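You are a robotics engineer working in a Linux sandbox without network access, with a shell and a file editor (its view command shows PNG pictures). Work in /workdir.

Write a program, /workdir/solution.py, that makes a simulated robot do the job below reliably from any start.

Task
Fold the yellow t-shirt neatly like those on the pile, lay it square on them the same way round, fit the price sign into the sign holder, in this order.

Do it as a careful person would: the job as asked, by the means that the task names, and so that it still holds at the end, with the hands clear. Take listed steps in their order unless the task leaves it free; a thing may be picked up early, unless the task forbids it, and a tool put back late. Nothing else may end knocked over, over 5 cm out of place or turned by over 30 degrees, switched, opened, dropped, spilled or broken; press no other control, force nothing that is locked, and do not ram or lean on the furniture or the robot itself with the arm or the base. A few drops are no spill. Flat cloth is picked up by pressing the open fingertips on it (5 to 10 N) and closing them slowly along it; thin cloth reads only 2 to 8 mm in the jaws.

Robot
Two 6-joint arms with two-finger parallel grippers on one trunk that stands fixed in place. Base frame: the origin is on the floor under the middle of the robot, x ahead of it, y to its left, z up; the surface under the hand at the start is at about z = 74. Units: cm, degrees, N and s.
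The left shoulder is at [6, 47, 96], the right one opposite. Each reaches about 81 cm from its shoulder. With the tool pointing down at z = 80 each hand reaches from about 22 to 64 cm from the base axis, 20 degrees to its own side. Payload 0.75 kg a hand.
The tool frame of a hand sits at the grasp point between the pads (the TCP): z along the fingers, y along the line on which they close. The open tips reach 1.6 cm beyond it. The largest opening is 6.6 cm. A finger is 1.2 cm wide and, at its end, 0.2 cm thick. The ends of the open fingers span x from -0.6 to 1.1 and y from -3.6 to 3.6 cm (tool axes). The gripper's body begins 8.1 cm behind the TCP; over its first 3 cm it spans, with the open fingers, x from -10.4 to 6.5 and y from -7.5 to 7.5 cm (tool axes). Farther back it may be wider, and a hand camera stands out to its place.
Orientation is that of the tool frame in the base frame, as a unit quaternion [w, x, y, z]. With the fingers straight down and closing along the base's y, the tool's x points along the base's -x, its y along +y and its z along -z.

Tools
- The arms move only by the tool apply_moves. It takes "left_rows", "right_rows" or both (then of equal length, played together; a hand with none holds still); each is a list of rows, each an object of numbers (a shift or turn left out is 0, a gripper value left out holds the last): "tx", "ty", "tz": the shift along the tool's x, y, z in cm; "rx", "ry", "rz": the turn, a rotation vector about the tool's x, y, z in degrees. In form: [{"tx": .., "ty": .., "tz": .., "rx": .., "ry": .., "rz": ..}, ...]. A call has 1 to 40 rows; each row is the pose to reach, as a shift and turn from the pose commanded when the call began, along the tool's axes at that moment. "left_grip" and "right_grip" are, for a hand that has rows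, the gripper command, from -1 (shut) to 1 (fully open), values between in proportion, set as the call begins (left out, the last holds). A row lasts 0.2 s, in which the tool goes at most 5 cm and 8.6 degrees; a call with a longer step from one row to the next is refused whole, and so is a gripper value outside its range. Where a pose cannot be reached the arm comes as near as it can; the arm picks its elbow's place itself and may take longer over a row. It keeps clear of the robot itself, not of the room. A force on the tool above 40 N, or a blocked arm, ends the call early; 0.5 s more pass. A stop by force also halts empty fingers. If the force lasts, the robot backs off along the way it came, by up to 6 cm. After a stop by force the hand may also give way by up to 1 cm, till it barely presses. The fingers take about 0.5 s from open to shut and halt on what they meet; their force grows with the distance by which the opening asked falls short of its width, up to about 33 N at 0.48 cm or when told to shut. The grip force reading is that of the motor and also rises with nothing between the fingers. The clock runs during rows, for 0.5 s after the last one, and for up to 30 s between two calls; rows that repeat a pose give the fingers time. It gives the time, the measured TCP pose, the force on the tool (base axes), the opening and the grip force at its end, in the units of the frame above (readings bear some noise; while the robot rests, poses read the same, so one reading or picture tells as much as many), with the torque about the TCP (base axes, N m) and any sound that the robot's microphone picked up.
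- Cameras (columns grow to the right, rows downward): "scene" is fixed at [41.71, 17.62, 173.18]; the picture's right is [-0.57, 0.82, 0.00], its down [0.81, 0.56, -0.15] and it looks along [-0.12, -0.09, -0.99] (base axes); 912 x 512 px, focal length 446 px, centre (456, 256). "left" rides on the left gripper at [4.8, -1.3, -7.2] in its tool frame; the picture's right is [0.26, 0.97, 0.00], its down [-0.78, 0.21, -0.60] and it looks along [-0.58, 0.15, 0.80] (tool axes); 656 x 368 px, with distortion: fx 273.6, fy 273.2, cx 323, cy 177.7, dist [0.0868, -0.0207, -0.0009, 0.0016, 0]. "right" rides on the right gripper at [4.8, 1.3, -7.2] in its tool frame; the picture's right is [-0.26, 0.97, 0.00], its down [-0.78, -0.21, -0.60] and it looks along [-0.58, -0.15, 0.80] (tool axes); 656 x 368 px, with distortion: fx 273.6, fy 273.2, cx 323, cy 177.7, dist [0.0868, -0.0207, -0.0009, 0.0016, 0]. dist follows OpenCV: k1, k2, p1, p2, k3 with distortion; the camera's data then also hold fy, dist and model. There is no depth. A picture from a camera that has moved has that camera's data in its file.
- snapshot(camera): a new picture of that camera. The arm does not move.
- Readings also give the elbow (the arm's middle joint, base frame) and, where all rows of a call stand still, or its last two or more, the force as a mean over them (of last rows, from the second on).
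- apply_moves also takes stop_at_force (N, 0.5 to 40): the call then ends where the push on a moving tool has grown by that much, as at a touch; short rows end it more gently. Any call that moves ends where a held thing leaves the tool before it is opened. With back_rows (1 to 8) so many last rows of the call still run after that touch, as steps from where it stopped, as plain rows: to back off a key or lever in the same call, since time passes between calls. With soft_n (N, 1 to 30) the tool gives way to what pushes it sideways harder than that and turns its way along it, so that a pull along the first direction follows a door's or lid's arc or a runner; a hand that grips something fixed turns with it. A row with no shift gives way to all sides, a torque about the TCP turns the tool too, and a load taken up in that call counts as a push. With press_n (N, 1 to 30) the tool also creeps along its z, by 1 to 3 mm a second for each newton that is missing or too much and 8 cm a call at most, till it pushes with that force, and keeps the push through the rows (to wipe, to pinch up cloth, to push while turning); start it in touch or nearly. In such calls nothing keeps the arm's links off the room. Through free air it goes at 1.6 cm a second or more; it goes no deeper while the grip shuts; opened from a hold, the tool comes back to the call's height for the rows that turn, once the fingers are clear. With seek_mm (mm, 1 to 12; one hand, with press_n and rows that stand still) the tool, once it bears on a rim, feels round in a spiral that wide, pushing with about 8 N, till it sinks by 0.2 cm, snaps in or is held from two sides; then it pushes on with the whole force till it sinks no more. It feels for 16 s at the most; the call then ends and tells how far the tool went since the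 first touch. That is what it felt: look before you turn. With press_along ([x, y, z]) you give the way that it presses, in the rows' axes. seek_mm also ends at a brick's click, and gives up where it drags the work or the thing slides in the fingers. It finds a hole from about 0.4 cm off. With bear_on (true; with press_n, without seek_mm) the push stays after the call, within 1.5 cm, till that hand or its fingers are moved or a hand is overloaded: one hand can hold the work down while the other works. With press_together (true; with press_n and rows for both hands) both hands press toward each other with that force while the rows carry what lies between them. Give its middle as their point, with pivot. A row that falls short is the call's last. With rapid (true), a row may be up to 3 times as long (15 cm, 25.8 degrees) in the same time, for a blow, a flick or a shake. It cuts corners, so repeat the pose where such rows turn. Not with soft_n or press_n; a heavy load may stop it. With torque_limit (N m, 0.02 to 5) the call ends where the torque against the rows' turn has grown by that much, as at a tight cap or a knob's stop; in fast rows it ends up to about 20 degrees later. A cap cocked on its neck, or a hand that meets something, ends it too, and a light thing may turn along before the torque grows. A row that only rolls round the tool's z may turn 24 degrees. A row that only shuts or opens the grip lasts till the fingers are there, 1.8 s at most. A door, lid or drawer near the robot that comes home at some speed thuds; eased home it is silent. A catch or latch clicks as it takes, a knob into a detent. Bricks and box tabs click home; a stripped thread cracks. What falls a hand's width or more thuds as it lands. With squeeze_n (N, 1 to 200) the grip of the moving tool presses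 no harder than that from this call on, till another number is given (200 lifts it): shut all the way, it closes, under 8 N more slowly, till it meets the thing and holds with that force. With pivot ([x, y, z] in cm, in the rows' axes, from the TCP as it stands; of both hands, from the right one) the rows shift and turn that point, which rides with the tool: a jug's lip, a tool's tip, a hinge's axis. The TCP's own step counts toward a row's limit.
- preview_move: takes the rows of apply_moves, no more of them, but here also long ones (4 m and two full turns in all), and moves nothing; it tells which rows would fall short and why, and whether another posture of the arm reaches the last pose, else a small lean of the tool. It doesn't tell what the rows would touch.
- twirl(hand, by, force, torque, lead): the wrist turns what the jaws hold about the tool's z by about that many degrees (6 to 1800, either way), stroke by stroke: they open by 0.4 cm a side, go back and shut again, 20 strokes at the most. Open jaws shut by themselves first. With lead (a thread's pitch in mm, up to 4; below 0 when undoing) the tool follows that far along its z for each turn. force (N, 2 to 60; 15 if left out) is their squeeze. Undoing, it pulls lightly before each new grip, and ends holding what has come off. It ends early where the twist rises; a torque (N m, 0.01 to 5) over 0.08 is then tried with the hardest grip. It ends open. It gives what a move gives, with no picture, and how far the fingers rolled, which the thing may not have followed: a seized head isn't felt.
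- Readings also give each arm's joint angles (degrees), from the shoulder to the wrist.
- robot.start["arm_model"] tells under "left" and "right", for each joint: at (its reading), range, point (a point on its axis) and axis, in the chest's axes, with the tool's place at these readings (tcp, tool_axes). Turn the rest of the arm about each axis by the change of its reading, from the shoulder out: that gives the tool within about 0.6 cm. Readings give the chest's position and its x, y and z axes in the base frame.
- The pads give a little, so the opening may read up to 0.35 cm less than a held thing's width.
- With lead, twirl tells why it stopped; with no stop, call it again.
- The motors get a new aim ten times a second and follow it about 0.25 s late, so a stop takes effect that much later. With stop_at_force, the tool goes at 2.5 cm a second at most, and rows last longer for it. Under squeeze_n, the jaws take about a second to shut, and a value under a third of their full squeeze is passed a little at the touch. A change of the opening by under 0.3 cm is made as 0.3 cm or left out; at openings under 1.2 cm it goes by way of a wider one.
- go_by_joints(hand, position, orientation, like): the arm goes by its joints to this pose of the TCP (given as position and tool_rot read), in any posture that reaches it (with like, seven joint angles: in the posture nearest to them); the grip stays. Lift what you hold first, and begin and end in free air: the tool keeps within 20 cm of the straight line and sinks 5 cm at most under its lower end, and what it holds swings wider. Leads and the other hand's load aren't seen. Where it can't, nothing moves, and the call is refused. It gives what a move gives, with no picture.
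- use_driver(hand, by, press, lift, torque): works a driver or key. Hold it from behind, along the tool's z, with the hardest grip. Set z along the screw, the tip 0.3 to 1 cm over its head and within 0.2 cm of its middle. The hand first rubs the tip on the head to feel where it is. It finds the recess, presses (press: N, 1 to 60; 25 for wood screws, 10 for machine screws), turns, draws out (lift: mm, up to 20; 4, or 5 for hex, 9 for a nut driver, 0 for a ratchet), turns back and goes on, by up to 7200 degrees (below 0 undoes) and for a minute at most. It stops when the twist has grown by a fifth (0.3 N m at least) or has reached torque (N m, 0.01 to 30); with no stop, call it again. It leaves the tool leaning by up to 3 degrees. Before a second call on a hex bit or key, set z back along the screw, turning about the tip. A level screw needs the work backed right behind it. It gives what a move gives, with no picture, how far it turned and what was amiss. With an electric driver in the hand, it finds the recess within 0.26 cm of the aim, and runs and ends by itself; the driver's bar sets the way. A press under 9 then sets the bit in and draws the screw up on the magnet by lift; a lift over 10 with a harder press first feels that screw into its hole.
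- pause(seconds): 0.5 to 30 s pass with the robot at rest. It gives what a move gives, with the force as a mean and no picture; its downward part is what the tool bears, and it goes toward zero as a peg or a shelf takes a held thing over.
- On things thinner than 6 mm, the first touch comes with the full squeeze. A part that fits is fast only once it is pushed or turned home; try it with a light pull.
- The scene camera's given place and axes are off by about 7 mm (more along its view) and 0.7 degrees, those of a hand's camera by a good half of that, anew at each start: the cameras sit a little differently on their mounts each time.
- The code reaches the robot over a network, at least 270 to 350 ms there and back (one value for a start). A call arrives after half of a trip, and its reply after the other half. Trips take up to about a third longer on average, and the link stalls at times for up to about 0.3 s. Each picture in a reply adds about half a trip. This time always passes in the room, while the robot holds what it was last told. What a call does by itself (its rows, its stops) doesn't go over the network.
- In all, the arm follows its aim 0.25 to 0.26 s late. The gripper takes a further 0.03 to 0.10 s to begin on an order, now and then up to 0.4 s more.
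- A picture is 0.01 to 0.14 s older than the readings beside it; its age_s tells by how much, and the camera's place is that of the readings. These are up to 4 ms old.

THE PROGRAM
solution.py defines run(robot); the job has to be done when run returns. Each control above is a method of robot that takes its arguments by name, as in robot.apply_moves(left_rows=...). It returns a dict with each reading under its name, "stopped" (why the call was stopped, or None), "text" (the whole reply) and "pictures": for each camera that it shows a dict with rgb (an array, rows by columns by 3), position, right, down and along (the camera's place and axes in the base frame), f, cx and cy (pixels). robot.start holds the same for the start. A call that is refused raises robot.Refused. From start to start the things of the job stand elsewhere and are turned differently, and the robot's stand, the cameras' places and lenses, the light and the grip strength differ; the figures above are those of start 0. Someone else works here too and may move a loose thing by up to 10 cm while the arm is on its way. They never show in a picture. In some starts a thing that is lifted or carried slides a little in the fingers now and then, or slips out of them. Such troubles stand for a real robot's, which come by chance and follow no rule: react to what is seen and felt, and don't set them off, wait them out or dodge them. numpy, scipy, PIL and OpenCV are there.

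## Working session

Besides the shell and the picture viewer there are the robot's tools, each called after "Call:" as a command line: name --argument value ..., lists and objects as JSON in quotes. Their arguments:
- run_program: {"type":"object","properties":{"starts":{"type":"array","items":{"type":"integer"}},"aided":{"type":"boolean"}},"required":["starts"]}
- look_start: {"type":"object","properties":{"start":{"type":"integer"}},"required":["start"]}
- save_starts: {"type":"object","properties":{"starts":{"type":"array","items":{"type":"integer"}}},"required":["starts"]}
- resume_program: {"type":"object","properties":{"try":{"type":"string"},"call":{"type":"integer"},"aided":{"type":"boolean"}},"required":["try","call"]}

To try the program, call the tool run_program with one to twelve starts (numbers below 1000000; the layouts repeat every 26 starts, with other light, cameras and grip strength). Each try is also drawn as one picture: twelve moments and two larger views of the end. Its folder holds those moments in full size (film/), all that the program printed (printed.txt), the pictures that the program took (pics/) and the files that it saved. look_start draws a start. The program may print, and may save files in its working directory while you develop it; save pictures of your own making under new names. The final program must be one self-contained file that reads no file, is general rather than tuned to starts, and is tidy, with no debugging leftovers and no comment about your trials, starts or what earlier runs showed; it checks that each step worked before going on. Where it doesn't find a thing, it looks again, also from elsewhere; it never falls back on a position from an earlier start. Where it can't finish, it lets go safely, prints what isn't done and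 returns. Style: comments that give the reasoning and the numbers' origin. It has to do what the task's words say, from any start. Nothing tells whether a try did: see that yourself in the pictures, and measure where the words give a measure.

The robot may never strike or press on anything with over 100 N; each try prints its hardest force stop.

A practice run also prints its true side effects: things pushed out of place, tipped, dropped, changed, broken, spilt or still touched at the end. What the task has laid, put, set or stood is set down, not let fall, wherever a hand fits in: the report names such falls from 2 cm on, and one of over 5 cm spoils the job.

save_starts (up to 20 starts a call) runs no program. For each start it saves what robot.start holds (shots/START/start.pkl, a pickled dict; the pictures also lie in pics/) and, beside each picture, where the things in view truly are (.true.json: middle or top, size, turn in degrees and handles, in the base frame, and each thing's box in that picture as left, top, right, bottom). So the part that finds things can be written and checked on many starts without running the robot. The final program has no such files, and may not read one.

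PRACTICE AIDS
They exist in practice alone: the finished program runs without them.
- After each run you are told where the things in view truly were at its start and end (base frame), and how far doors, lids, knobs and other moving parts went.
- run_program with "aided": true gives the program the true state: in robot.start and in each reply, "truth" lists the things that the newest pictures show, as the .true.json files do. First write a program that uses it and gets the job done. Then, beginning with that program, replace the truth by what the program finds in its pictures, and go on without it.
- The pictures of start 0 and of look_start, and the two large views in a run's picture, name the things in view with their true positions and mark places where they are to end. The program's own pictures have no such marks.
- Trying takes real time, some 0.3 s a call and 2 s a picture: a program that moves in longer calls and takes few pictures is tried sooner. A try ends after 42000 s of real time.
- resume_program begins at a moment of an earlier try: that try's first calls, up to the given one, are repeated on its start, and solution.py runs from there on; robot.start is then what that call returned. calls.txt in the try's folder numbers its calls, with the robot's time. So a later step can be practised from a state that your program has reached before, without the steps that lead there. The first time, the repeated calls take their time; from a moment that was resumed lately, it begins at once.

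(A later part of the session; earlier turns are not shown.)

```bash
cd /workdir && cat src/p3.py
```

```text
# ---------------------------------------------------------------- pictures

class Camera:
    """The camera of a picture, shifted and turned from where the picture says it is."""

    def __init__(self, picture, shift=np.zeros(3), turn=Rot.identity()):
        self.position = np.array(picture["position"], float) + shift
        self.axes = turn.apply([picture["right"], picture["down"], picture["along"]])
        self.focal = vec(picture["f"], picture.get("fy", picture["f"]))
        self.centre = vec(picture["cx"], picture["cy"])
        self.dist = picture.get("dist")

    def project(self, points):
        own = (points - self.position) @ self.axes.T
        xy = own[..., :2] / np.maximum(own[..., 2:], 1e-3)
        if self.dist is not None:
            k1, k2, p1, p2, k3 = self.dist
            x, y = xy[..., 0], xy[..., 1]
            r2 = np.minimum(x * x + y * y, 3.0)       # the model folds back beyond the picture
            radial = 1 + k1 * r2 + k2 * r2 ** 2 + k3 * r2 ** 3
            xy = np.stack([x * radial + 2 * p1 * x * y + p2 * (r2 + 2 * x * x),
                           y * radial + p1 * (r2 + 2 * y * y) + 2 * p2 * x * y], -1)
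        return xy * self.focal + self.centre


class View(Camera):
    """A picture, sorted into the colours of the job."""

    def __init__(self, picture, shift=np.zeros(3), turn=Rot.identity()):
        super().__init__(picture, shift, turn)
        # Colour ratios are taken relative to the green table's, which cancels the camera's
        # colour cast and most of the shadows.
        rgb = cv2.GaussianBlur(picture["rgb"].astype(np.float32), (0, 0), 0.7)
        r, g, b = np.moveaxis(np.log(rgb + 4), -1, 0)
        ratios = np.stack([r - g, b - g, g], -1)
        greenish = (r - g < -0.1) & (b - g < -0.05) & (rgb[..., 1] > 50)
        table_colour = np.median(ratios[greenish], axis=0) if greenish.mean() > 0.02 else vec(-0.19, -0.25, 4.8)
        red, blue, light = np.moveaxis(ratios - table_colour, -1, 0).astype(np.float32)
        # Clusters as (red, blue): table (0, 0), cloth (0.4, -0.4), holder (0.7, -0.05), sign and
        # robot (0.3, 0.2), the print's mountain (0.1, 0.6) and sun (1.05, -0.15).
        neutral = ramp(blue + 0.5 * red, 0.08, 0.26) * ramp(red, 0.60, 0.45) * ramp(blue - red, 0.45, 0.30)
        self.maps = {
            "table": ramp(red, 0.26, 0.10) * ramp(red, -0.26, -0.16) * ramp(blue, 0.20, 0.10),
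            "cloth": ramp(red, 0.12, 0.30) * ramp(blue + 1.3 * np.maximum(red - 0.42, 0), -0.05, -0.25),
            "holder": ramp(red, 0.25, 0.55) * ramp(blue, -0.32, -0.20) * ramp(light, -0.05, -0.25),
            "grey": neutral * ramp(light, 0.25, 0.05),
            "sign": ramp(red, 0.06, 0.24) * ramp(red, 0.60, 0.45) * ramp(blue, -0.15, -0.02) * ramp(light, -0.1, -0.4),
            "sign top": neutral * ramp(red - blue, 0.42, 0.26),     # it may glare as bright as the table
            "mountain": ramp(blue, 0.35, 0.50) * ramp(light, -1.0, -0.8),
            "sun": ramp(red, 0.75, 0.90) * ramp(light, -0.65, -0.50),
            "light": light,
        }

    def sample(self, colour, points):
        """How much the picture shows of a colour at these points; NaN where they are out of view."""
        uv = self.project(points)
        return ndimage.map_coordinates(self.maps[colour], [uv[..., 1], uv[..., 0]], order=1, cval=np.nan)

    def sees(self, points):
        return ~np.isnan(self.sample("table", points))


class Chart:
    """A grid over the ground that the arms can reach, to see pictures as from straight above."""
    STEP = 0.25
    POINTS = np.stack(np.meshgrid(np.arange(15, 95, STEP), np.arange(-50, 75, STEP), 0.0, indexing="ij"), -1)[:, :, 0]

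    @classmethod
    def of(cls, view, colour, z):
        return view.sample(colour, cls.POINTS + UP * z)

    @classmethod
    def cells(cls, points):
        cells = np.round((points - cls.POINTS[0, 0])[..., :2] / cls.STEP).astype(np.int32)
        return np.clip(cells, 0, np.array(cls.POINTS.shape[:2], np.int32) - 1)

    @classmethod
    def read(cls, chart, points):
        return chart[tuple(np.moveaxis(cls.cells(points), -1, 0))]

    @classmethod
    def blobs(cls, mask, least):
        """The connected parts of at least that area (cm2), each as its points, largest first."""
        labels, count = ndimage.label(mask)
        sizes = np.bincount(labels.ravel(), minlength=count + 1) * cls.STEP ** 2
        return [cls.POINTS[labels == k] for k in np.argsort(-sizes) if k and sizes[k] >= least]


class Outline:
    """The edge of an upright prism, to be matched against the edge of a colour in a picture.

    corners run counter-clockwise in the thing's own frame. A side that faces the camera ends in
    the picture at the thing's foot, any other at its top.
    """
    STEPS = np.array([-1, -0.6, -0.2, 0.2, 0.6, 1])[:, None, None]      # across an edge, from within

    def __init__(self, colour, corners, foot, top, closed=True, spacing=0.5):
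        corners = np.array(corners, float)
        points, normals = [], []
        for a, b in list(zip(corners, np.roll(corners, -1, 0)))[:None if closed else -1]:
            count = max(1, round(np.linalg.norm(b - a) / spacing))
            points += [[*(a + (b - a) * (i + 0.5) / count), 0] for i in range(count)]
            normals += [unit(vec(b[1] - a[1], a[0] - b[0], 0))] * count
        self.colour, self.foot, self.top = colour, foot, top
        self.corners, self.points, self.normals = np.pad(corners, ((0, 0), (0, 1))), np.array(points), np.array(normals)

    def edge(self, view, place):
        """Points along the edge as the camera sees it, and the outward directions there."""
        points = place.to_base(self.points)
        normals = place.to_base(self.normals) - place.origin
        points[:, 2] = np.where(np.sum((view.position - points) * normals, -1) > 0, self.foot, self.top)
        return points, normals

    def contrast(self, view, place, band):
        """Per edge point, the colour's share just inside minus just outside; NaN if unseen."""
        points, normals = self.edge(view, place)
        shares = view.sample(self.colour, points + normals * self.STEPS * band)
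        return shares[:3].mean(0) - shares[3:].mean(0)

    def match(self, view, place, band):
        """The share of the edge that is in view, and its mean contrast there."""
        contrast = self.contrast(view, place, band)
        seen = ~np.isnan(contrast)
        return seen.mean(), contrast[seen].mean() if seen.any() else 0.0


class Block(Outline):
    """The outline of a small box, whose upright edges are a large part of what is seen."""

    def edge(self, view, place):
        rays = np.vstack([place.to_base(self.corners + UP * z) for z in (self.foot, self.top)]) - view.position
        level = view.position + rays * (self.top - view.position[2]) / rays[:, 2:]
        hull = level[cv2.convexHull(level[:, :2].astype(np.float32), returnPoints=False).ravel()]
        sides = np.roll(hull, -1, 0) - hull
        lengths = np.linalg.norm(sides, axis=1)
        along = (np.arange(len(self.points)) + 0.5) / len(self.points) * lengths.sum()
        side = np.searchsorted(np.cumsum(lengths), along)
        ahead = sides[side] / lengths[side, None]
        return hull[side] + ahead * (along - (np.cumsum(lengths) - lengths)[side])[:, None], np.cross(ahead, UP)


def descend(cost, start, steps):
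    start = np.array(start, float)
    simplex = np.vstack([start, start + np.diag(steps)])
    return minimize(cost, start, method="Nelder-Mead",
                    options={"initial_simplex": simplex, "xatol": 0.01, "fatol": 0.01})


def fit(view, outlines, guesses, bands):
    """The place, near one of the guesses, where the outlines match best; bands narrow in turn."""
    def cost(x, band):
        return -sum(np.nansum(outline.contrast(view, Place(x, x[2]), band)) for outline in outlines)

    size = np.linalg.norm(outlines[0].points, axis=1).mean()
    found = sorted(([*guess.origin[:2], guess.heading] for guess in guesses), key=lambda x: cost(x, bands[0]))[:4]
    for band in bands:
        fits = [descend(lambda x: cost(x, band), x, [band, band, np.degrees(band / size)]) for x in found]
        found = [min(fits, key=lambda result: result.fun).x]
    return Place(found[0], found[0][2])


def box(long, wide):
    return [(-long / 2, -wide / 2), (long / 2, -wide / 2), (long / 2, wide / 2), (-long / 2, wide / 2)]


def mirrored(right_half):
    return right_half + [(ahead, -left) for ahead, left in right_half[::-1]]


def print_outlines(neck, z):
    """The sun and the blue mountain on the chest, for a shirt with its neck points that far ahead."""
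    sun = [(neck - 12 + 1.5 * np.cos(a), -2.35 + 1.5 * np.sin(a)) for a in np.arange(12) * np.pi / 6]
    mountain = [(neck - 17.2, 0.3), (neck - 15.3, -0.6), (neck - 13, 1.0), (neck - 13, 2.4), (neck - 17.2, 5.2)]
    return [Outline("sun", sun, z, z), Outline("mountain", mountain, z, z)]


def top_outlines(z):
    """The sign's top face from close behind it, and the edge where its darker end face begins."""
    corners = box(SIGN_WIDE, SIGN_THICK)
    return [Outline("sign top", corners, z, z, spacing=0.2), Outline("light", corners[::-3], z, z, closed=False, spacing=0.3)]


# A folded shirt from above, about the middle of its box, collar ahead.
FOLDED = mirrored([(-11, -4), (-10.3, -8.4), (0, -8.9), (8.8, -9), (9.6, -6.9), (11, -5.1), (9.9, -2)])
PILE_LOOK = [Outline("cloth", FOLDED, TABLE + 1, PILE_TOP - 0.3), *print_outlines(11, PILE_TOP)]
PACKET_LOOK = print_outlines(10.5, STACK_TOP)
# The spread shirt's lower half, about the middle of its hem.
FLAT_LOOK = [Outline("cloth", [(20, 15.5), (0, 15.5), (0, -15.5), (20, -15.5)], TABLE, TABLE + 0.4, closed=False)]
# The print of the doubled shirt on the pile, about the middle of its fold.
DOUBLED_LOOK = print_outlines(NECK, PILE_TOP + 1)
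HOLDER_LOOK = [Block("holder", box(HOLDER_LONG, HOLDER_WIDE), TABLE + 0.5, HOLDER_TOP, spacing=0.25)]
# The lower half of the standing sign mirrors the table's green.
SIGN_LOOK = [Block("sign", box(SIGN_WIDE, SIGN_THICK), TABLE + SIGN_HIGH / 2, TABLE + SIGN_HIGH, spacing=0.2)]
SIGN_TOP_LOOK, SEATED_SIGN_LOOK = top_outlines(TABLE + SIGN_HIGH), top_outlines(SLOT_FLOOR + SIGN_HIGH)
FALLEN_SIGN_LOOK = [Block("sign", box(SIGN_WIDE, SIGN_HIGH), TABLE + SIGN_THICK / 2, TABLE + SIGN_THICK, spacing=0.3)]


def fingertip_offset(view, empty, tip, along):
    """Where a picture shows the shut fingers' tip, less where it is read; None if it is hidden.

    The fingers are the grey wedge that the picture without hands doesn't show.
    """
    ray = tip - view.position
    place = Place(tip, heading_of(along - ray * along[2] / ray[2]))
    steps = np.arange(-6, 6, 0.1)
    own = np.stack(np.meshgrid(steps, steps, tip[2], indexing="ij"), -1)[:, :, 0]
    points = place.to_base(own)
    labels, count = ndimage.label(ndimage.binary_opening(view.sample("grey", points) - empty.sample("grey", points) > 0.4))
    if not count:
        return None
    wedge = own[labels == np.bincount(labels.ravel())[1:].argmax() + 1]
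    back = wedge[:, 0].max() - wedge[:, 0]
    end = wedge[back < 0.25].mean(0)
    # The wedge widens by 0.9 cm for each cm; the gripper's body, if it hides the tip, is blunt.
    widths = [np.ptp(wedge[back < depth, 1]) for depth in (0.55, 1.55)]
    if widths[0] > 1.3 or not 0.8 < widths[1] < 3 or not view.sees(place(end[0] + 1, end[1], tip[2])[None])[0]:
        return None
    return place(end[0] + 0.3, end[1]) - place.origin


def fit_errors(picture, sightings):
    """The errors of the scene camera (shift, turn) and of both arms, from sightings of fingertips.

    A sighting is (hand, pose as read, the tip's pixel). An arm's waist and forearm are read
    wrongly by angles that cancel at the tip when the tool points down, 64 cm from the waist's
    axis and 20 cm from the forearm's; with a straight wrist the tip is up to 3 cm off.
    """
    def misfit(x):
        camera = Camera(picture, x[:3], Rot.from_rotvec(x[3:6], degrees=True))
        errors = dict(zip(HANDS, x[6:].reshape(2, 4)))
        terms = [x[:6] / vec(0.6, 0.6, 1.0, 0.6, 0.6, 0.6)]
        for waist, roll, dx, dy in errors.values():
            terms.append([waist / 1.3, (roll + 3.2 * waist) / 0.6, dx / 0.3, dy / 0.3])
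        for hand, read, pixel in sightings:
            point, turn = true_pose(hand, read, errors[hand])
            tip = point + TIP * turn.apply(UP)
            off = (camera.project(tip) - pixel) / camera.focal * (camera.position - tip)[2] / 0.15
            terms.append(off / (1 + off @ off / 9) ** 0.25)       # a stray sighting counts less
        return np.concatenate(terms)

    x = least_squares(misfit, np.zeros(14)).x
    return (x[:3], Rot.from_rotvec(x[3:6], degrees=True)), dict(zip(HANDS, x[6:].reshape(2, 4)))


def mount_error(view, point, turn):
    """How far a hand's camera sits from its given place, in the axes of the tool at that pose.
    It is told by the dark open fingers against the table; None if they don't stand out."""
    # A finger's last 2 cm as the camera sees it: its inner edge, its tip and its back.
    finger = np.array([(-0.32, 3.3, -0.4), (0.06, 3.3, TIP), (1.1, 3.3, 1.5), (1.42, 4.32, -0.5)])
    points, normals = [], []
    for side in (1, -1):
        corners = point + turn.apply(finger * (1, side, 1))
        for a, b in zip(corners, corners[1:]):
            points += list(np.linspace(a, b, 10)[1:-1])
            normals += [side * unit(np.cross(b - a, a - view.position))] * 8

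    def contrast(shift, band):
        light = ramp(view.sample("light", points - turn.apply(shift) + normals * Outline.STEPS * band), -1.5, -0.3)
        return np.nan_to_num(light[3:] - light[:3]).mean(0)

    shift = max(combinations(*[np.arange(-1.6, 1.7, 0.4)] * 3), key=lambda shift: contrast(shift, 0.5).sum())
    for band in (0.5, 0.25, 0.1):
        shift = descend(lambda shift: -contrast(shift, band).sum(), shift, [band] * 3).x
    log('MOUNT', shift, contrast(shift, 0.15).reshape(2, -1).mean(1))  #DEV
    return shift if contrast(shift, 0.15).reshape(2, -1).mean(1).min() > 0.35 else None


# ---------------------------------------------------------------- finding things

def table_top(view, z=TABLE):
    """The part of the chart at height z that has the table behind it."""
    green = Chart.blobs(Chart.of(view, "table", z) > 0.5, 30)
    mask = np.zeros(Chart.POINTS.shape[:2], np.uint8)
    if green:
        cells = Chart.cells(np.vstack([part for part in green if len(part) > len(green[0]) / 8]))
        cv2.fillConvexPoly(mask, cv2.convexHull(cells[:, ::-1].copy()), 1)
    return mask > 0


def best_small_thing(view, looks, blobs, band):
    """Fit each look to each blob. Gives the place that stands out best, or None."""
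    found = []
    for blob in blobs:
        for look in looks:
            place = fit(view, look, [Place(blob.mean(0), heading) for heading in range(0, 180, 15)], (2 * band, band))
            seen, contrast = look[0].match(view, place, 2 * band)
            points, normals = look[0].edge(view, place)
            on_table = np.nanmean(view.sample("table", points + normals)) if seen else 0
            if seen > 0.7 and contrast > 0.48 and on_table > 0.4:
                found.append((contrast + 0.3 * on_table, len(found), place))
    return max(found)[2] if found else None


def find_holder(view):
    brown = ndimage.binary_opening(Chart.of(view, "holder", HOLDER_TOP) > 0.5) & table_top(view, HOLDER_TOP)
    brown &= distance("right", Chart.POINTS) < 85
    blobs = [blob for blob in Chart.blobs(brown, 8) if len(blob) * Chart.STEP ** 2 < 70]
    found = best_small_thing(view, [HOLDER_LOOK], blobs, 0.4)
    return found and Place(found.origin, nearest_turn(found.heading, 90))


def fit_closely(view, near, *looks):
    """A small thing near that place in a hand camera's picture: its place and the look that fits
    it best, or twice None."""
    found = []
    for look in looks:
        turns = range(-30, 46, 15) if look is FALLEN_SIGN_LOOK else (-12, 0, 12)
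        guesses = [Place(near(ahead, left), near.heading + turn)
                   for ahead, left, turn in combinations(range(-2, 3), np.arange(-2, 2.1, 0.5), turns)]
        place = fit(view, look, guesses, (0.6, 0.3, 0.15))
        seen, contrast = look[0].match(view, place, 0.3)
        if seen > 0.5 and contrast > 0.3:
            found.append((contrast, len(found), place, look))
    log('CLOSE', [(round(float(f[0]), 2), f[1], f[2], looks.index(f[3])) for f in sorted(found)[-1:]])  #DEV
    return max(found)[2:] if found else (None, None)


def top_edge(view, lying):
    """The fallen sign's place, headed to its top edge: its pale text lies nearer to that."""
    own = combinations(*[np.arange(-2.1, 2.11, 0.05)] * 2, [TABLE + SIGN_THICK])
    light = np.nan_to_num(view.sample("light", lying.to_base(own)), nan=-9)
    text = own[light > (np.median(light) + np.percentile(light, 98)) / 2].mean(0)
    log('TEXT', lying, text)  #DEV
    return Place(lying.origin, lying.heading + nearest_turn(0, heading_of(text), 90))


def find_sign(view, holder):
    """The place of the sign, standing or fallen; None if it isn't seen."""
    dark = (Chart.of(view, "sign", TABLE + 4) > 0.5) & ndimage.binary_erosion(table_top(view, TABLE + 4), iterations=2)
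    dark &= (holder.outside(Chart.POINTS, HOLDER_LONG, HOLDER_WIDE) > 0) & (distance("right", Chart.POINTS) < 85)
    blobs = [blob for blob in Chart.blobs(ndimage.binary_opening(dark), 2.5) if len(blob) * Chart.STEP ** 2 < 45]
    found = best_small_thing(view, [SIGN_LOOK, FALLEN_SIGN_LOOK], blobs, 0.35)
    return found and Place(found.origin, nearest_turn(found.heading, holder.heading))


def find_pile(view, near=None):
    """The pile's place, collar ahead: anywhere, or within 12 cm of where it was."""
    cloth = ndimage.binary_fill_holes(Chart.of(view, "cloth", PILE_TOP) > 0.5)
    spots = Chart.POINTS[::8, ::8][ndimage.binary_dilation(cloth, iterations=16)[::8, ::8]]
    headings = range(-180, 180, 12) if near is None else near.heading + np.arange(-36, 37, 12)
    suns = [blob.mean(0) for blob in Chart.blobs(Chart.of(view, "sun", PILE_TOP) > 0.5, 2) if len(blob) < 300]
    guesses = [Place(sun + way(heading) + 2.35 * way(heading + 90), heading) for sun in suns for heading in headings]
    guesses += [Place(spot, heading) for spot in spots for heading in headings if abs(wrap(heading)) < 50]
    guesses = [guess for guess in guesses if near is None or np.linalg.norm(guess.origin - near.origin) < 12]
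    if not guesses:
        return None
    place = fit(view, PILE_LOOK, guesses, (2, 1, 0.5))
    seen, contrast = PILE_LOOK[0].match(view, place, 1)
    log('   FIND PILE', place, seen, contrast)  #DEV
    return place if seen > 0.3 and contrast > 0.4 else None


class Likeness:
    """How the pile with the shirt on it looked at a known place, to find it again after a push."""
    POINTS = combinations(np.arange(-15, 15.1, 0.5), np.arange(-13, 13.1, 0.5), [STACK_TOP - 0.5])

    def __init__(self, view, place):
        self.colours = self.read(view, place)

    def read(self, view, place):
        return np.array([view.sample(colour, place.to_base(self.POINTS)) for colour in ("cloth", "sun", "mountain")])

    def misfit(self, view, x):
        errors = np.sum((self.read(view, Place(x, x[2])) - self.colours) ** 2 * vec(1, 3, 3)[:, None], 0)
        return 1.0 if np.isnan(errors).mean() > 0.65 else np.nanmean(errors)

    def find(self, view, near):
        guesses = ([*guess.origin[:2], guess.heading] for guess in around(near, 12, 18))
        best = min((descend(lambda x: self.misfit(view, x), x, (1, 1, 4))
                    for x in sorted(guesses, key=lambda x: self.misfit(view, x))[:4]), key=lambda result: result.fun)
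        log('   LIKENESS', best.x, best.fun)  #DEV
        return Place(best.x, best.x[2]) if best.fun < 0.12 else None


def around(place, spread, turn):
    """Places within that many cm and degrees of a place."""
    steps = np.arange(-spread, spread + 0.1, 2)
    return [Place(place(ahead, left), place.heading + angle)
            for ahead in steps for left in steps for angle in np.arange(-turn, turn + 0.1, 6)]


def loose_cloth(view, pile):
    """The points of the table that the loose shirt covers in the picture, or None."""
    cloth = ndimage.binary_opening(ndimage.binary_fill_holes(Chart.of(view, "cloth", TABLE) > 0.5), iterations=2)
    hidden = np.zeros(cloth.shape, np.uint8)
    corners = np.pad(box(PILE_LONG + 2, PILE_WIDE + 2), ((0, 0), (0, 1)))
    rays = np.vstack([pile.to_base(corners + UP * z) for z in (TABLE, PILE_TOP)]) - view.position
    shadow = view.position + rays * (TABLE - view.position[2]) / rays[:, 2:]
    cv2.fillConvexPoly(hidden, cv2.convexHull(Chart.cells(shadow)[:, ::-1].copy()), 1)
    blobs = Chart.blobs(cloth & (hidden == 0) & table_top(view), 25)
    return blobs[0] if blobs else None


def sleeve_ends(cloth, skew=0.0):
    """The right and the left sleeve's end: the two points of the cloth that lie farthest apart.

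    With a skew, the right one is the outermost in a direction turned by that angle.
    """
    hull = cloth[cv2.convexHull(cloth[:, :2].astype(np.float32), returnPoints=False).ravel()]
    gaps = np.linalg.norm(hull[:, None] - hull, axis=-1)
    right, left = sorted(hull[list(np.unravel_index(gaps.argmax(), gaps.shape))], key=lambda end: end[1])
    return hull[(hull @ way(heading_of(right - left) + skew)).argmax()], left


def whole_in_view(view, cloth):
    return all(view.sees(cloth + way(heading) * 1.5 + UP * TABLE).all() for heading in (0, 90, 180, 270))


def blob_near(view, colour, z, point, radius):
    """The largest patch of a colour whose middle is near a point, or None."""
    blobs = Chart.blobs(Chart.of(view, colour, z) > 0.5, 2)
    return next((blob for blob in blobs if np.linalg.norm(blob.mean(0) - at(point, 0)) < radius), None)


def find_flat(view, guess):
    """The middle of the line for the cross fold, if the shirt lies spread out about there."""
    hem = fit(view, FLAT_LOOK, around(Place(guess(-HALF), guess.heading), 8, 18), (2, 1, 0.5))
    seen, contrast = FLAT_LOOK[0].match(view, hem, 1)
    mountain = blob_near(view, "mountain", TABLE + 1, hem(27, 2.5), 7)
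    covered = 1 - np.mean(view.sample("table", hem.to_base(combinations((8, 16, 24, 27), range(-10, 11, 5), [TABLE]))) > 0.5)
    log('FLAT', guess, hem, seen, contrast, covered, None if mountain is None else np.percentile(hem.to_own(mountain)[:, :2], [5, 50], axis=0).ravel())  #DEV
    if seen < 0.5 or contrast < 0.4 or covered < 0.9:
        return None
    if mountain is None:
        # The shoulders, which were not held up, may lie flopped over the print. A shirt that is
        # rolled up hides it too, but is short and lies askew.
        line = Place(hem(HALF), hem.heading)
        return line if guess.to_own(line.origin)[0] < 5.5 and guess.gap(line)[1] < 14 else None
    # The mountain's foot is 25.5 cm from the hem, unless the hem is tucked under.
    tucked = 25.5 - np.percentile(hem.to_own(mountain)[:, 0], 5)
    return Place(hem(HALF - tucked * (tucked > 1.5)), hem.heading)


def find_doubled(view, guess):
    """The middle of the fold, if the shirt lies doubled about there."""
    chest = fit(view, DOUBLED_LOOK, around(guess, 4, 12), (2, 1, 0.5))
    # The fold lies about half as askew as the print.
    heading = guess.heading + 0.6 * (chest.heading - guess.heading)
    fold = Place(chest(NECK - 14) - way(heading) * (NECK - 14), heading)
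    seen, contrast = DOUBLED_LOOK[1].match(view, chest, 1)
    log('DOUBLED', guess, fold, guess.to_own(fold.origin)[:2], chest.heading - guess.heading, seen, contrast)  #DEV
    return fold if seen > 0.5 and contrast > 0.3 and guess.gap(fold)[0] < 4 else None


def hem_overhang(view, fold, planned):
    """How far the doubled shirt's hem reaches beyond its neck, at the right crease.

    Three things tell it, and their median counts: the hem's edge beside the shoulder, if it is in
    view; the fold's edge, and the place where the fold was laid down, which both lie about 0.7 cm
    nearer to the print for each cm of overhang.
    """
    def edge(start, end, lefts):
        """Where bright cloth begins, on the way from start to end."""
        steps = np.linspace(start, end, 70)
        points = fold.to_base(combinations(steps, lefts, [PILE_TOP + 0.5]))
        bright = (view.sample("cloth", points) * np.exp(view.sample("light", points))).reshape(len(steps), -1).mean(1)
        return None if np.isnan(bright).any() else steps[(bright[6:] - bright[:-6]).argmax() + 3]

    hem, crease = edge(NECK + 4, NECK - 4, np.arange(-12.5, -10.5, 0.25)), edge(-3.5, 3, np.arange(-11, -5, 0.5))
    cues = [0 if hem is None else hem - NECK, 0 if crease is None else (crease - 0.3) / 0.7, (fold.to_own(planned.origin)[0] - 0.3) / 0.7]
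    log('OVERHANG', np.array(cues))  #DEV
    return np.median(cues)


def find_collar(view, near, z):
    """The middle of the neck, near that place, or None. The collar's seam shows as a dark line:
    part of an ellipse, whose lowest point is 6.8 cm from the neck."""
    angles = np.radians(np.arange(-68, 41, 3))
    lines = np.array([np.stack([2.7 - (9.5 + out) * np.cos(angles), (6.7 + out) * np.sin(angles), np.full(len(angles), z)], -1)
                      for out in (-0.45, 0, 0.45)])

    def darkness(place):
        inner, seam, outer = view.sample("light", place.to_base(lines))
        return np.nan_to_num(np.clip(np.minimum(inner, outer) - seam, -0.04, 0.08)).mean()

    neck = max((Place(near(*shift), near.heading) for shift in combinations(*[np.arange(-3, 3.1, 0.2)] * 2)), key=darkness)
    log('COLLAR', near.to_own(neck.origin)[:2], round(darkness(neck), 3))  #DEV
    return neck if darkness(neck) > 0.03 else None


def find_packet(view, pile):
    """The place of the folded shirt on the pile, as told by its print; None if that isn't on top."""
    packet = fit(view, PACKET_LOOK, around(pile, 4, 18), (2, 1, 0.5))
    seen, contrast = PACKET_LOOK[1].match(view, packet, 1)
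    log('PACKET', pile.to_own(packet.origin)[:2], packet.heading - pile.heading, contrast)  #DEV
    return packet if seen > 0.5 and contrast > 0.25 else None


def jutting(view, pile):
    """How far cloth juts out beyond the pile's box."""
    cloth = blob_near(view, "cloth", PILE_TOP + 1, pile.origin, 10)
    return np.inf if cloth is None else np.percentile(pile.outside(cloth, PILE_LONG, PILE_WIDE), 99.7)
```

```bash
cd /workdir && sed -n 1,330p src/p5.py
```

```text
# ---------------------------------------------------------------- the job

SIDES = {"left": 1, "right": -1}


class Grip(NamedTuple):
    """A pinch of cloth: where, the hand's heading, the jaws' opening, the shift for another try,
    the least tilt of the hand, its roll, which lowers the finger on its right, and how thick
    a good hold reads at least."""
    spot: np.ndarray
    heading: float
    jaws: float
    shift: np.ndarray
    tilt: float = 0.0
    roll: float = 0.0
    thick: float = HELD


class Job:
    def __init__(self, robot):
        self.robot, self.arms = robot, Arms(robot)
        self.camera_error = ()
        self.mounts = {hand: np.zeros(3) for hand in HANDS}      # the hand cameras' errors
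        self.room = self.home = self.last_view = None
        self.heap_moved = False
        self.taken_at = {}          # for each hand that holds something, the pose it took it in

    # ------------------------------------------------------------ looking

    def picture(self, camera):
        return self.robot.snapshot(camera=camera)["pictures"][camera]

    def scene(self):
        return View(self.picture("scene"), *self.camera_error)

    def hand_view(self, hand):
        picture = self.picture(hand)
        (read, read_turn), (true, true_turn) = self.arms.reading(hand), self.arms.pose(hand)
        turn, lens = true_turn * read_turn.inv(), np.array(picture["position"]) - read
        return View(picture, true + turn.apply(lens) + true_turn.apply(self.mounts[hand]) - read - lens, turn)

    def views(self, *spots):
        """The scene with the hands out of it; then, if more is asked for, each spot from a hand."""
        self.arms.park()
        self.last_view = self.scene()
        yield self.last_view
        for spot in spots:
            hand = min(HANDS, key=lambda hand: distance(hand, spot))
            # The camera sees past the fingers best some 20 cm ahead of a hand held this high.
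            out = way(bearing(hand, spot)) * max(distance(hand, spot) - 20, 24)
            self.arms.go(hand, radial(hand, at(SHOULDER[hand] + out, 112), 10), jaws=6.6, hold=2)
            view = self.hand_view(hand)
            self.arms.park()
            yield view

    def search(self, finder, *spots):
        return next((found for found in map(finder, self.views(*spots)) if found is not None), None)

    def find(self, what, finder, *spots):
        found = self.search(finder, *spots)
        if found is None:
            raise Trouble(f"the {what} is not to be seen")
        return found

    def disturbed(self):
        """Whether there now is cloth where the last look showed bare table: someone has moved it."""
        bare = ndimage.binary_erosion(Chart.of(self.last_view, "table", TABLE) > 0.5, iterations=3)
        view = self.scene()
        # The darkest sides of the arms may take on any hue.
        area = np.sum(bare & (Chart.of(view, "cloth", TABLE) > 0.5) & (Chart.of(view, "light", TABLE) > -0.5)) * Chart.STEP ** 2
        log('DISTURBED', area)  #DEV
        return area > 12

    def calibrate(self):
        """Show the shut fingertips to the scene camera, to make arms and camera agree."""
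        arms, picture = self.arms, self.picture("scene")
        empty, sightings = View(picture), []
        # Wrists bent down and up by turns, which tells the forearm's error from the waist's.
        for count, (z, dx, dy, least) in enumerate([(104, 8, 10, 30), (104, -4, 10, 30), (94, -4, 10, 85), (94, 8, 10, 85),
                                                    (98, 2, 14, 85), (108, 2, 7, 60)]):
            if count >= 4 and all(sum(seen[0] == hand for seen in sightings) >= 3 for hand in HANDS):
                break
            axis = empty.axes[2]
            middle = np.clip(empty.position + axis * (z - empty.position[2]) / axis[2], (36, -6, z), (46, 12, z))
            poses = {}
            for hand, side in SIDES.items():
                point = middle + vec(dx, dy * side, 0)
                # Seen from less than 60 degrees off its length, the gripper hides its fingertips.
                tilts = [tilt for tilt in range(least, 90, 5)
                         if aim(bearing(hand, point), tilt).apply(UP) @ unit(point - empty.position) < 0.5]
                poses[hand] = leaned(hand, point, aim(bearing(hand, point), min(tilts, default=90)))
            arms.move({hand: [pose] for hand, pose in poses.items()}, dict.fromkeys(HANDS, 0), hold=2)
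            view = self.scene()
            for hand in HANDS:
                point, turn = arms.reading(hand)
                tip = point + TIP * turn.apply(UP)
                offset = fingertip_offset(view, empty, tip, turn.apply(UP))
                if offset is not None:
                    sightings.append((hand, (point, turn), view.project(tip + offset)))
        self.camera_error, errors = fit_errors(picture, sightings)
        log('CAL', len(sightings), self.camera_error[0], self.camera_error[1].as_rotvec(degrees=True), *errors.values())  #DEV
        for hand in HANDS:
            arms.set_errors(hand, errors[hand])

    def calibrate_hand_camera(self, hand, *spots):
        """Show a hand's camera its own open fingers, with the table behind them."""
        for spot in spots:
            self.arms.go(hand, radial(hand, at(spot, 93)), jaws=6.6, hold=2)
            error = mount_error(View(self.picture(hand)), *self.arms.reading(hand))
            if error is not None:
                self.mounts[hand] = error
                return

    def survey(self):
        """Find the holder, the sign and the pile, and map the table."""
        self.arms.park()
        self.calibrate()
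        ahead = [vec(x, y, 0) for x in (40, 60) for y in (-15, 15)]
        holder = self.find("sign holder", find_holder, *ahead)
        sign = self.find("sign", lambda view: find_sign(view, holder), holder(-10), holder(-10, -12), holder(10))
        self.home = self.find("pile", find_pile, *ahead[::-1])
        self.room = Room(self.last_view, holder, sign, self.home)
        self.calibrate_hand_camera("right", holder(-8, -3), holder(-14, -8), holder(0, 0), holder(-14, 0))
        log('SURVEY', holder, sign, self.home, 'edge', self.room.edge)  #DEV

    def check_things(self):
        """Note where pile and sign are in the last view, in case someone has moved them."""
        room, view = self.room, self.last_view
        room.sign, pile = find_sign(view, room.holder) or room.sign, find_pile(view, room.pile)
        if pile and not pile.near(room.pile, 1.5, 8):
            log('PILE MOVED', room.pile, pile)  #DEV
            self.home = Place(self.home.origin + pile.origin - room.pile.origin,
                              self.home.heading + pile.heading - room.pile.heading)
            room.pile = pile

    def hover(self, points):
        """Bring the hands over these points. False if things were moved since the last look."""
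        self.arms.move({hand: [radial(hand, at(point, 93))] for hand, point in points.items()})
        return not self.disturbed()

    def look_again(self):
        next(self.views())
        self.check_things()

    # ------------------------------------------------------------ the pile

    def drag(self, hand, start, shift, turn):
        """Press the open fingertips on something and draw it along by friction, turning it."""
        arms, heading = self.arms, bearing(hand, start + shift / 2)
        shift = shift + 0.6 * unit(shift)         # the soft arm ends about that short
        steps = [(start + shift * share, heading + turn * (share - 0.5)) for share in np.linspace(0, 1, 7)]
        tilt = next((tilt for tilt in range(10, 47, 3) if all(posture(hand, *touching(*step, tilt))[0] > 1 for step in steps)), 47)
        poses = [touching(*step, tilt) for step in steps]
        arms.touch_down({hand: poses[0]}, {hand: 6.6})
        arms.press(hand, 8)
        off = arms.aimed[hand][0] - poses[0][0]
        arms.go(hand, *[(point + off, rotation) for point, rotation in poses[1:]], step=1, hold=1, **arms.pressing(hand, 8))
        arms.lift([hand], 8)

    def bring_pile(self):
        """Draw the pile to where both hands reach it."""
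        room = self.room
        for count in range(5):
            _, stroke = room.plan(self.home)
            log('PLAN', _, stroke)  #DEV
            if stroke is None:
                return
            if self.hover({stroke.hand: stroke.start}):
                self.drag(stroke.hand, at(stroke.start, PILE_TOP), stroke.shift, stroke.pile.heading - room.pile.heading)
                room.pile = self.find("pile", lambda view: find_pile(view, stroke.pile), stroke.pile.origin)
                log('PILE want', stroke.pile, 'got', room.pile, room.lay_cost(room.pile.origin, room.pile.heading))  #DEV
                if room.lay_cost(room.pile.origin, room.pile.heading) < 2.5 + 1.5 * count and room.return_cost(self.home) < 10:
                    return
            else:
                self.look_again()
        # At this cost the hands fall short by 3 cm.
        if room.lay_cost(room.pile.origin, room.pile.heading) > 35:
            raise Trouble("the pile does not come within reach")

    def push_pile(self):
        """Push the pile homeward by its lowest shirt; pressing on top would only shift the new one."""
        arms, room = self.arms, self.room
        if self.home.near(room.pile, *MAY_STAY) or room.push_home(self.home) is None:
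            return
        rim = room.pile.to_base(Likeness.POINTS)
        stack = self.find("pile", lambda view: Likeness(view, room.pile) if view.sees(rim).mean() > 0.55 else None, room.pile.origin)
        for _ in range(8):
            stroke = None if self.home.near(room.pile, *MAY_STAY) else room.push_home(self.home)
            if stroke is None:
                break
            log('PUSH', stroke)  #DEV
            hand, along = stroke.hand, unit(stroke.shift)
            length = np.linalg.norm(stroke.shift) + 0.5      # the soft arm ends about that short
            points = [at(stroke.start + along * s, TABLE + 1.3) for s in (*np.linspace(-RUN_UP, length, 5), length - 2.5)]
            poses = [touching(point, *level(hand, point, stroke.heading, 25)) for point in points]
            if self.hover({hand: points[0]}):
                arms.go(hand, leaned(hand, poses[0][0] + UP * 9, poses[0][1]), jaws=0)
                arms.go(hand, (poses[0][0] + UP * 7 - at(arms.lag(hand), 0), poses[0][1]))
                arms.go(hand, (arms.aimed[hand][0] - UP * 7, poses[0][1]), step=2)
                lag = arms.lag(hand)
                arms.go(hand, *[(point - lag, turn) for point, turn in poses], step=1)
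                arms.lift([hand], 10)
            room.pile = self.find("pile", lambda view: stack.find(view, stroke.pile), stroke.pile.origin)
            log('PILE want', stroke.pile, 'got', room.pile, 'home', self.home)  #DEV

    def return_pile(self):
        self.push_pile()
        if not self.home.near(self.room.pile, 4.5, 28):
            raise Trouble("the pile cannot be pushed home")

    # ------------------------------------------------------------ the shirt

    def find_shirt(self):
        """The points that the loose shirt covers, from a view that shows all of it."""
        def whole(view):
            cloth = loose_cloth(view, self.room.pile)
            return cloth if cloth is not None and whole_in_view(view, cloth) else None

        self.look_again()
        part = loose_cloth(self.last_view, self.room.pile)
        if part is not None and whole_in_view(self.last_view, part):
            return part
        spots = [] if part is None else [part.mean(0)]
        return self.find("shirt", whole, *spots, vec(52, 35, 0), vec(42, 22, 0), vec(60, 20, 0))

    def slide_heap(self, middle, spots, goal):
        """Slide the heap by its top till the right sleeve's spot is at the goal, the other left of it."""
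        arms, swing = self.arms, wrap(80 - heading_of(spots["left"] - spots["right"]))
        point, lean = radial("left", at(middle, TABLE + 2.6))
        arms.go("left", (point + UP * 6, lean), (point, lean), jaws=6.6, step=3)
        arms.set_jaws({"left": 0})
        # Passing within 5 cm, the sleeve would catch on the pile's corner; so its way bends round that.
        path = np.linspace(spots["right"], goal, 11)
        gaps = self.room.to_pile(path)
        k = gaps.argmin()
        bend = [(k / 10, path[k] + (8 - gaps[k]) * unit(path[k] - self.room.pile.origin))] if 0 < k < 10 and gaps[k] < 5 else []
        for share, spot in bend + [(1, goal)]:
            turn = Rot.from_euler("z", swing * share, degrees=True)
            pose = leaned("left", at(spot + turn.apply(middle - spots["right"]), TABLE + 3.5), turn * aim(bearing("left", point)))
            for _ in range(3):                    # the loose folds give, which the robot reports as a loss
                if arms.go("left", pose, step=3):
                    break
        arms.set_jaws({"left": 4.3})
        arms.lift(["left"], 14)

    def tow(self, spot, goal):
        """Draw a sleeve's end over the table with the left hand."""
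        self.pinch({"left": Grip(spot, bearing("left", spot), 4, -1.2 * way(bearing("left", spot)))})
        turn = self.arms.aimed["left"][1]
        self.carry({"left": [leaned("left", at(point, TABLE + 3.5), turn) for point in (spot, goal)]}, step=2)
        self.release(["left"], 3)

    def place_heap(self, pile):
        """Get the heap clear of a pile at that place, and both sleeves' ends within reach. Gives these."""
        for count in range(5):
            cloth = self.find_shirt()
            # As first found, the right cuff stands open, and its top seems to stick out farthest.
            room, (right, left) = self.room.with_things(pile=pile), sleeve_ends(cloth, 0 if self.heap_moved else -25)
            # A fold of the heap lies on the left sleeve, from 2 cm behind its end on.
            ends = Place(left, heading_of(left - right) - 90)
            spots = {"right": right + 1.5 * ends.left, "left": ends(0.5, -1.2)}
            spare, goal = min(room.pinch_room(hand, spot) for hand, spot in spots.items()), room.heap_place()
            miss = np.linalg.norm(spots["right"] - goal)
            log('HEAP', len(cloth) / 16, cloth.mean(0), *spots.values(), spare, room.to_pile(cloth).min(), goal)  #DEV
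            spots = self.cheat(spots, cloth)  #DEV
            if (spare > -0.7 * count and room.to_pile(cloth).min() > -count) or miss < 2:
                return spots
            if self.heap_moved and room.pinch_room("left", spots["right"]) > -2 and miss < 16:
                if self.hover({"left": spots["right"]}):
                    self.tow(spots["right"], goal)
            elif self.hover({"left": cloth.mean(0)}):
                self.slide_heap(cloth.mean(0), spots, goal)
                self.heap_moved = True
        raise Trouble("the shirt's sleeves do not come within reach")

    def pinch(self, grips):
        """Press the open fingertips on the cloth and shut them along it, hand after hand.
        Gives the headings that the hands came to have."""
        arms, headings = self.arms, {}
        for count in range(4):
            poses = {}
            for hand, grip in grips.items():
                spot = at(grip.spot, self.room.height(grip.spot) + 0.3)
                headings[hand], tilt = level(hand, spot, grip.heading, grip.tilt)
                poses[hand] = swung(touching(spot, headings[hand], tilt), spot, way(headings[hand]), grip.roll)
            arms.touch_down(poses, {hand: grip.jaws for hand, grip in grips.items()})
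            for hand in grips:
                arms.press(hand, 6)
                arms.set_jaws({hand: 1.3}, **arms.pressing(hand, 6))
                self.shut_on_cloth(hand)
            self.taken_at.update(poses)
            # After a miss the fingers try again close by, opened wider. In the end a thin hold has to do.
            grips = {hand: grip._replace(spot=grip.spot + grip.shift, jaws=min(grip.jaws + 0.7, 6.6))
                     for hand, grip in grips.items() if arms.opening(hand) < (grip.thick if count < 2 else HELD)}
            if not grips:
                return headings
            # Fingers that opened while still pressed down would wedge on the table.
            arms.lift(list(grips), 0.5, jaws={hand: grip.jaws for hand, grip in grips.items()})
        raise Trouble("the fingers get no hold of the cloth")

    def shut_on_cloth(self, hand):
        """Jaws that meet cloth slowly halt at a few newtons; eased and shut anew, they grip fully."""
        arms = self.arms
        point, turn = arms.aimed[hand]
        arms.play({hand: [(point - 0.3 * UP, turn)]}, {hand: 0})
        out = [(arms.opening(hand), arms.reply[hand + "_grip_force"])]  #DEV
        for ease in (0.1, 0.1, 0.3):
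            if arms.reply[hand + "_grip_force"] > 14:
                break
            arms.set_jaws({hand: arms.opening(hand) + ease})
            arms.set_jaws({hand: 0})
            out.append((arms.opening(hand), arms.reply[hand + "_grip_force"]))  #DEV
        log('GRIP', hand, out)  #DEV

    def check_hold(self, hands=HANDS):
        if any(self.arms.opening(hand) < HELD for hand in hands):
            raise Slip("the shirt slipped from the fingers")

    def carry(self, routes, **options):
        """Move the hands with the cloth in them."""
        self.arms.move(routes, stops=1, **options)
        self.check_hold(routes)
        # The soft arms trail by up to 5 cm.
        if any(np.linalg.norm(self.arms.pose(hand)[0] - poses[-1][0]) > 7 for hand, poses in routes.items()):
            raise Trouble("the arms do not get through with the shirt")

    def lead(self, stages, pose):
        """Carry cloth through stages, each a point for each hand's fingertips. What a hand misses
```

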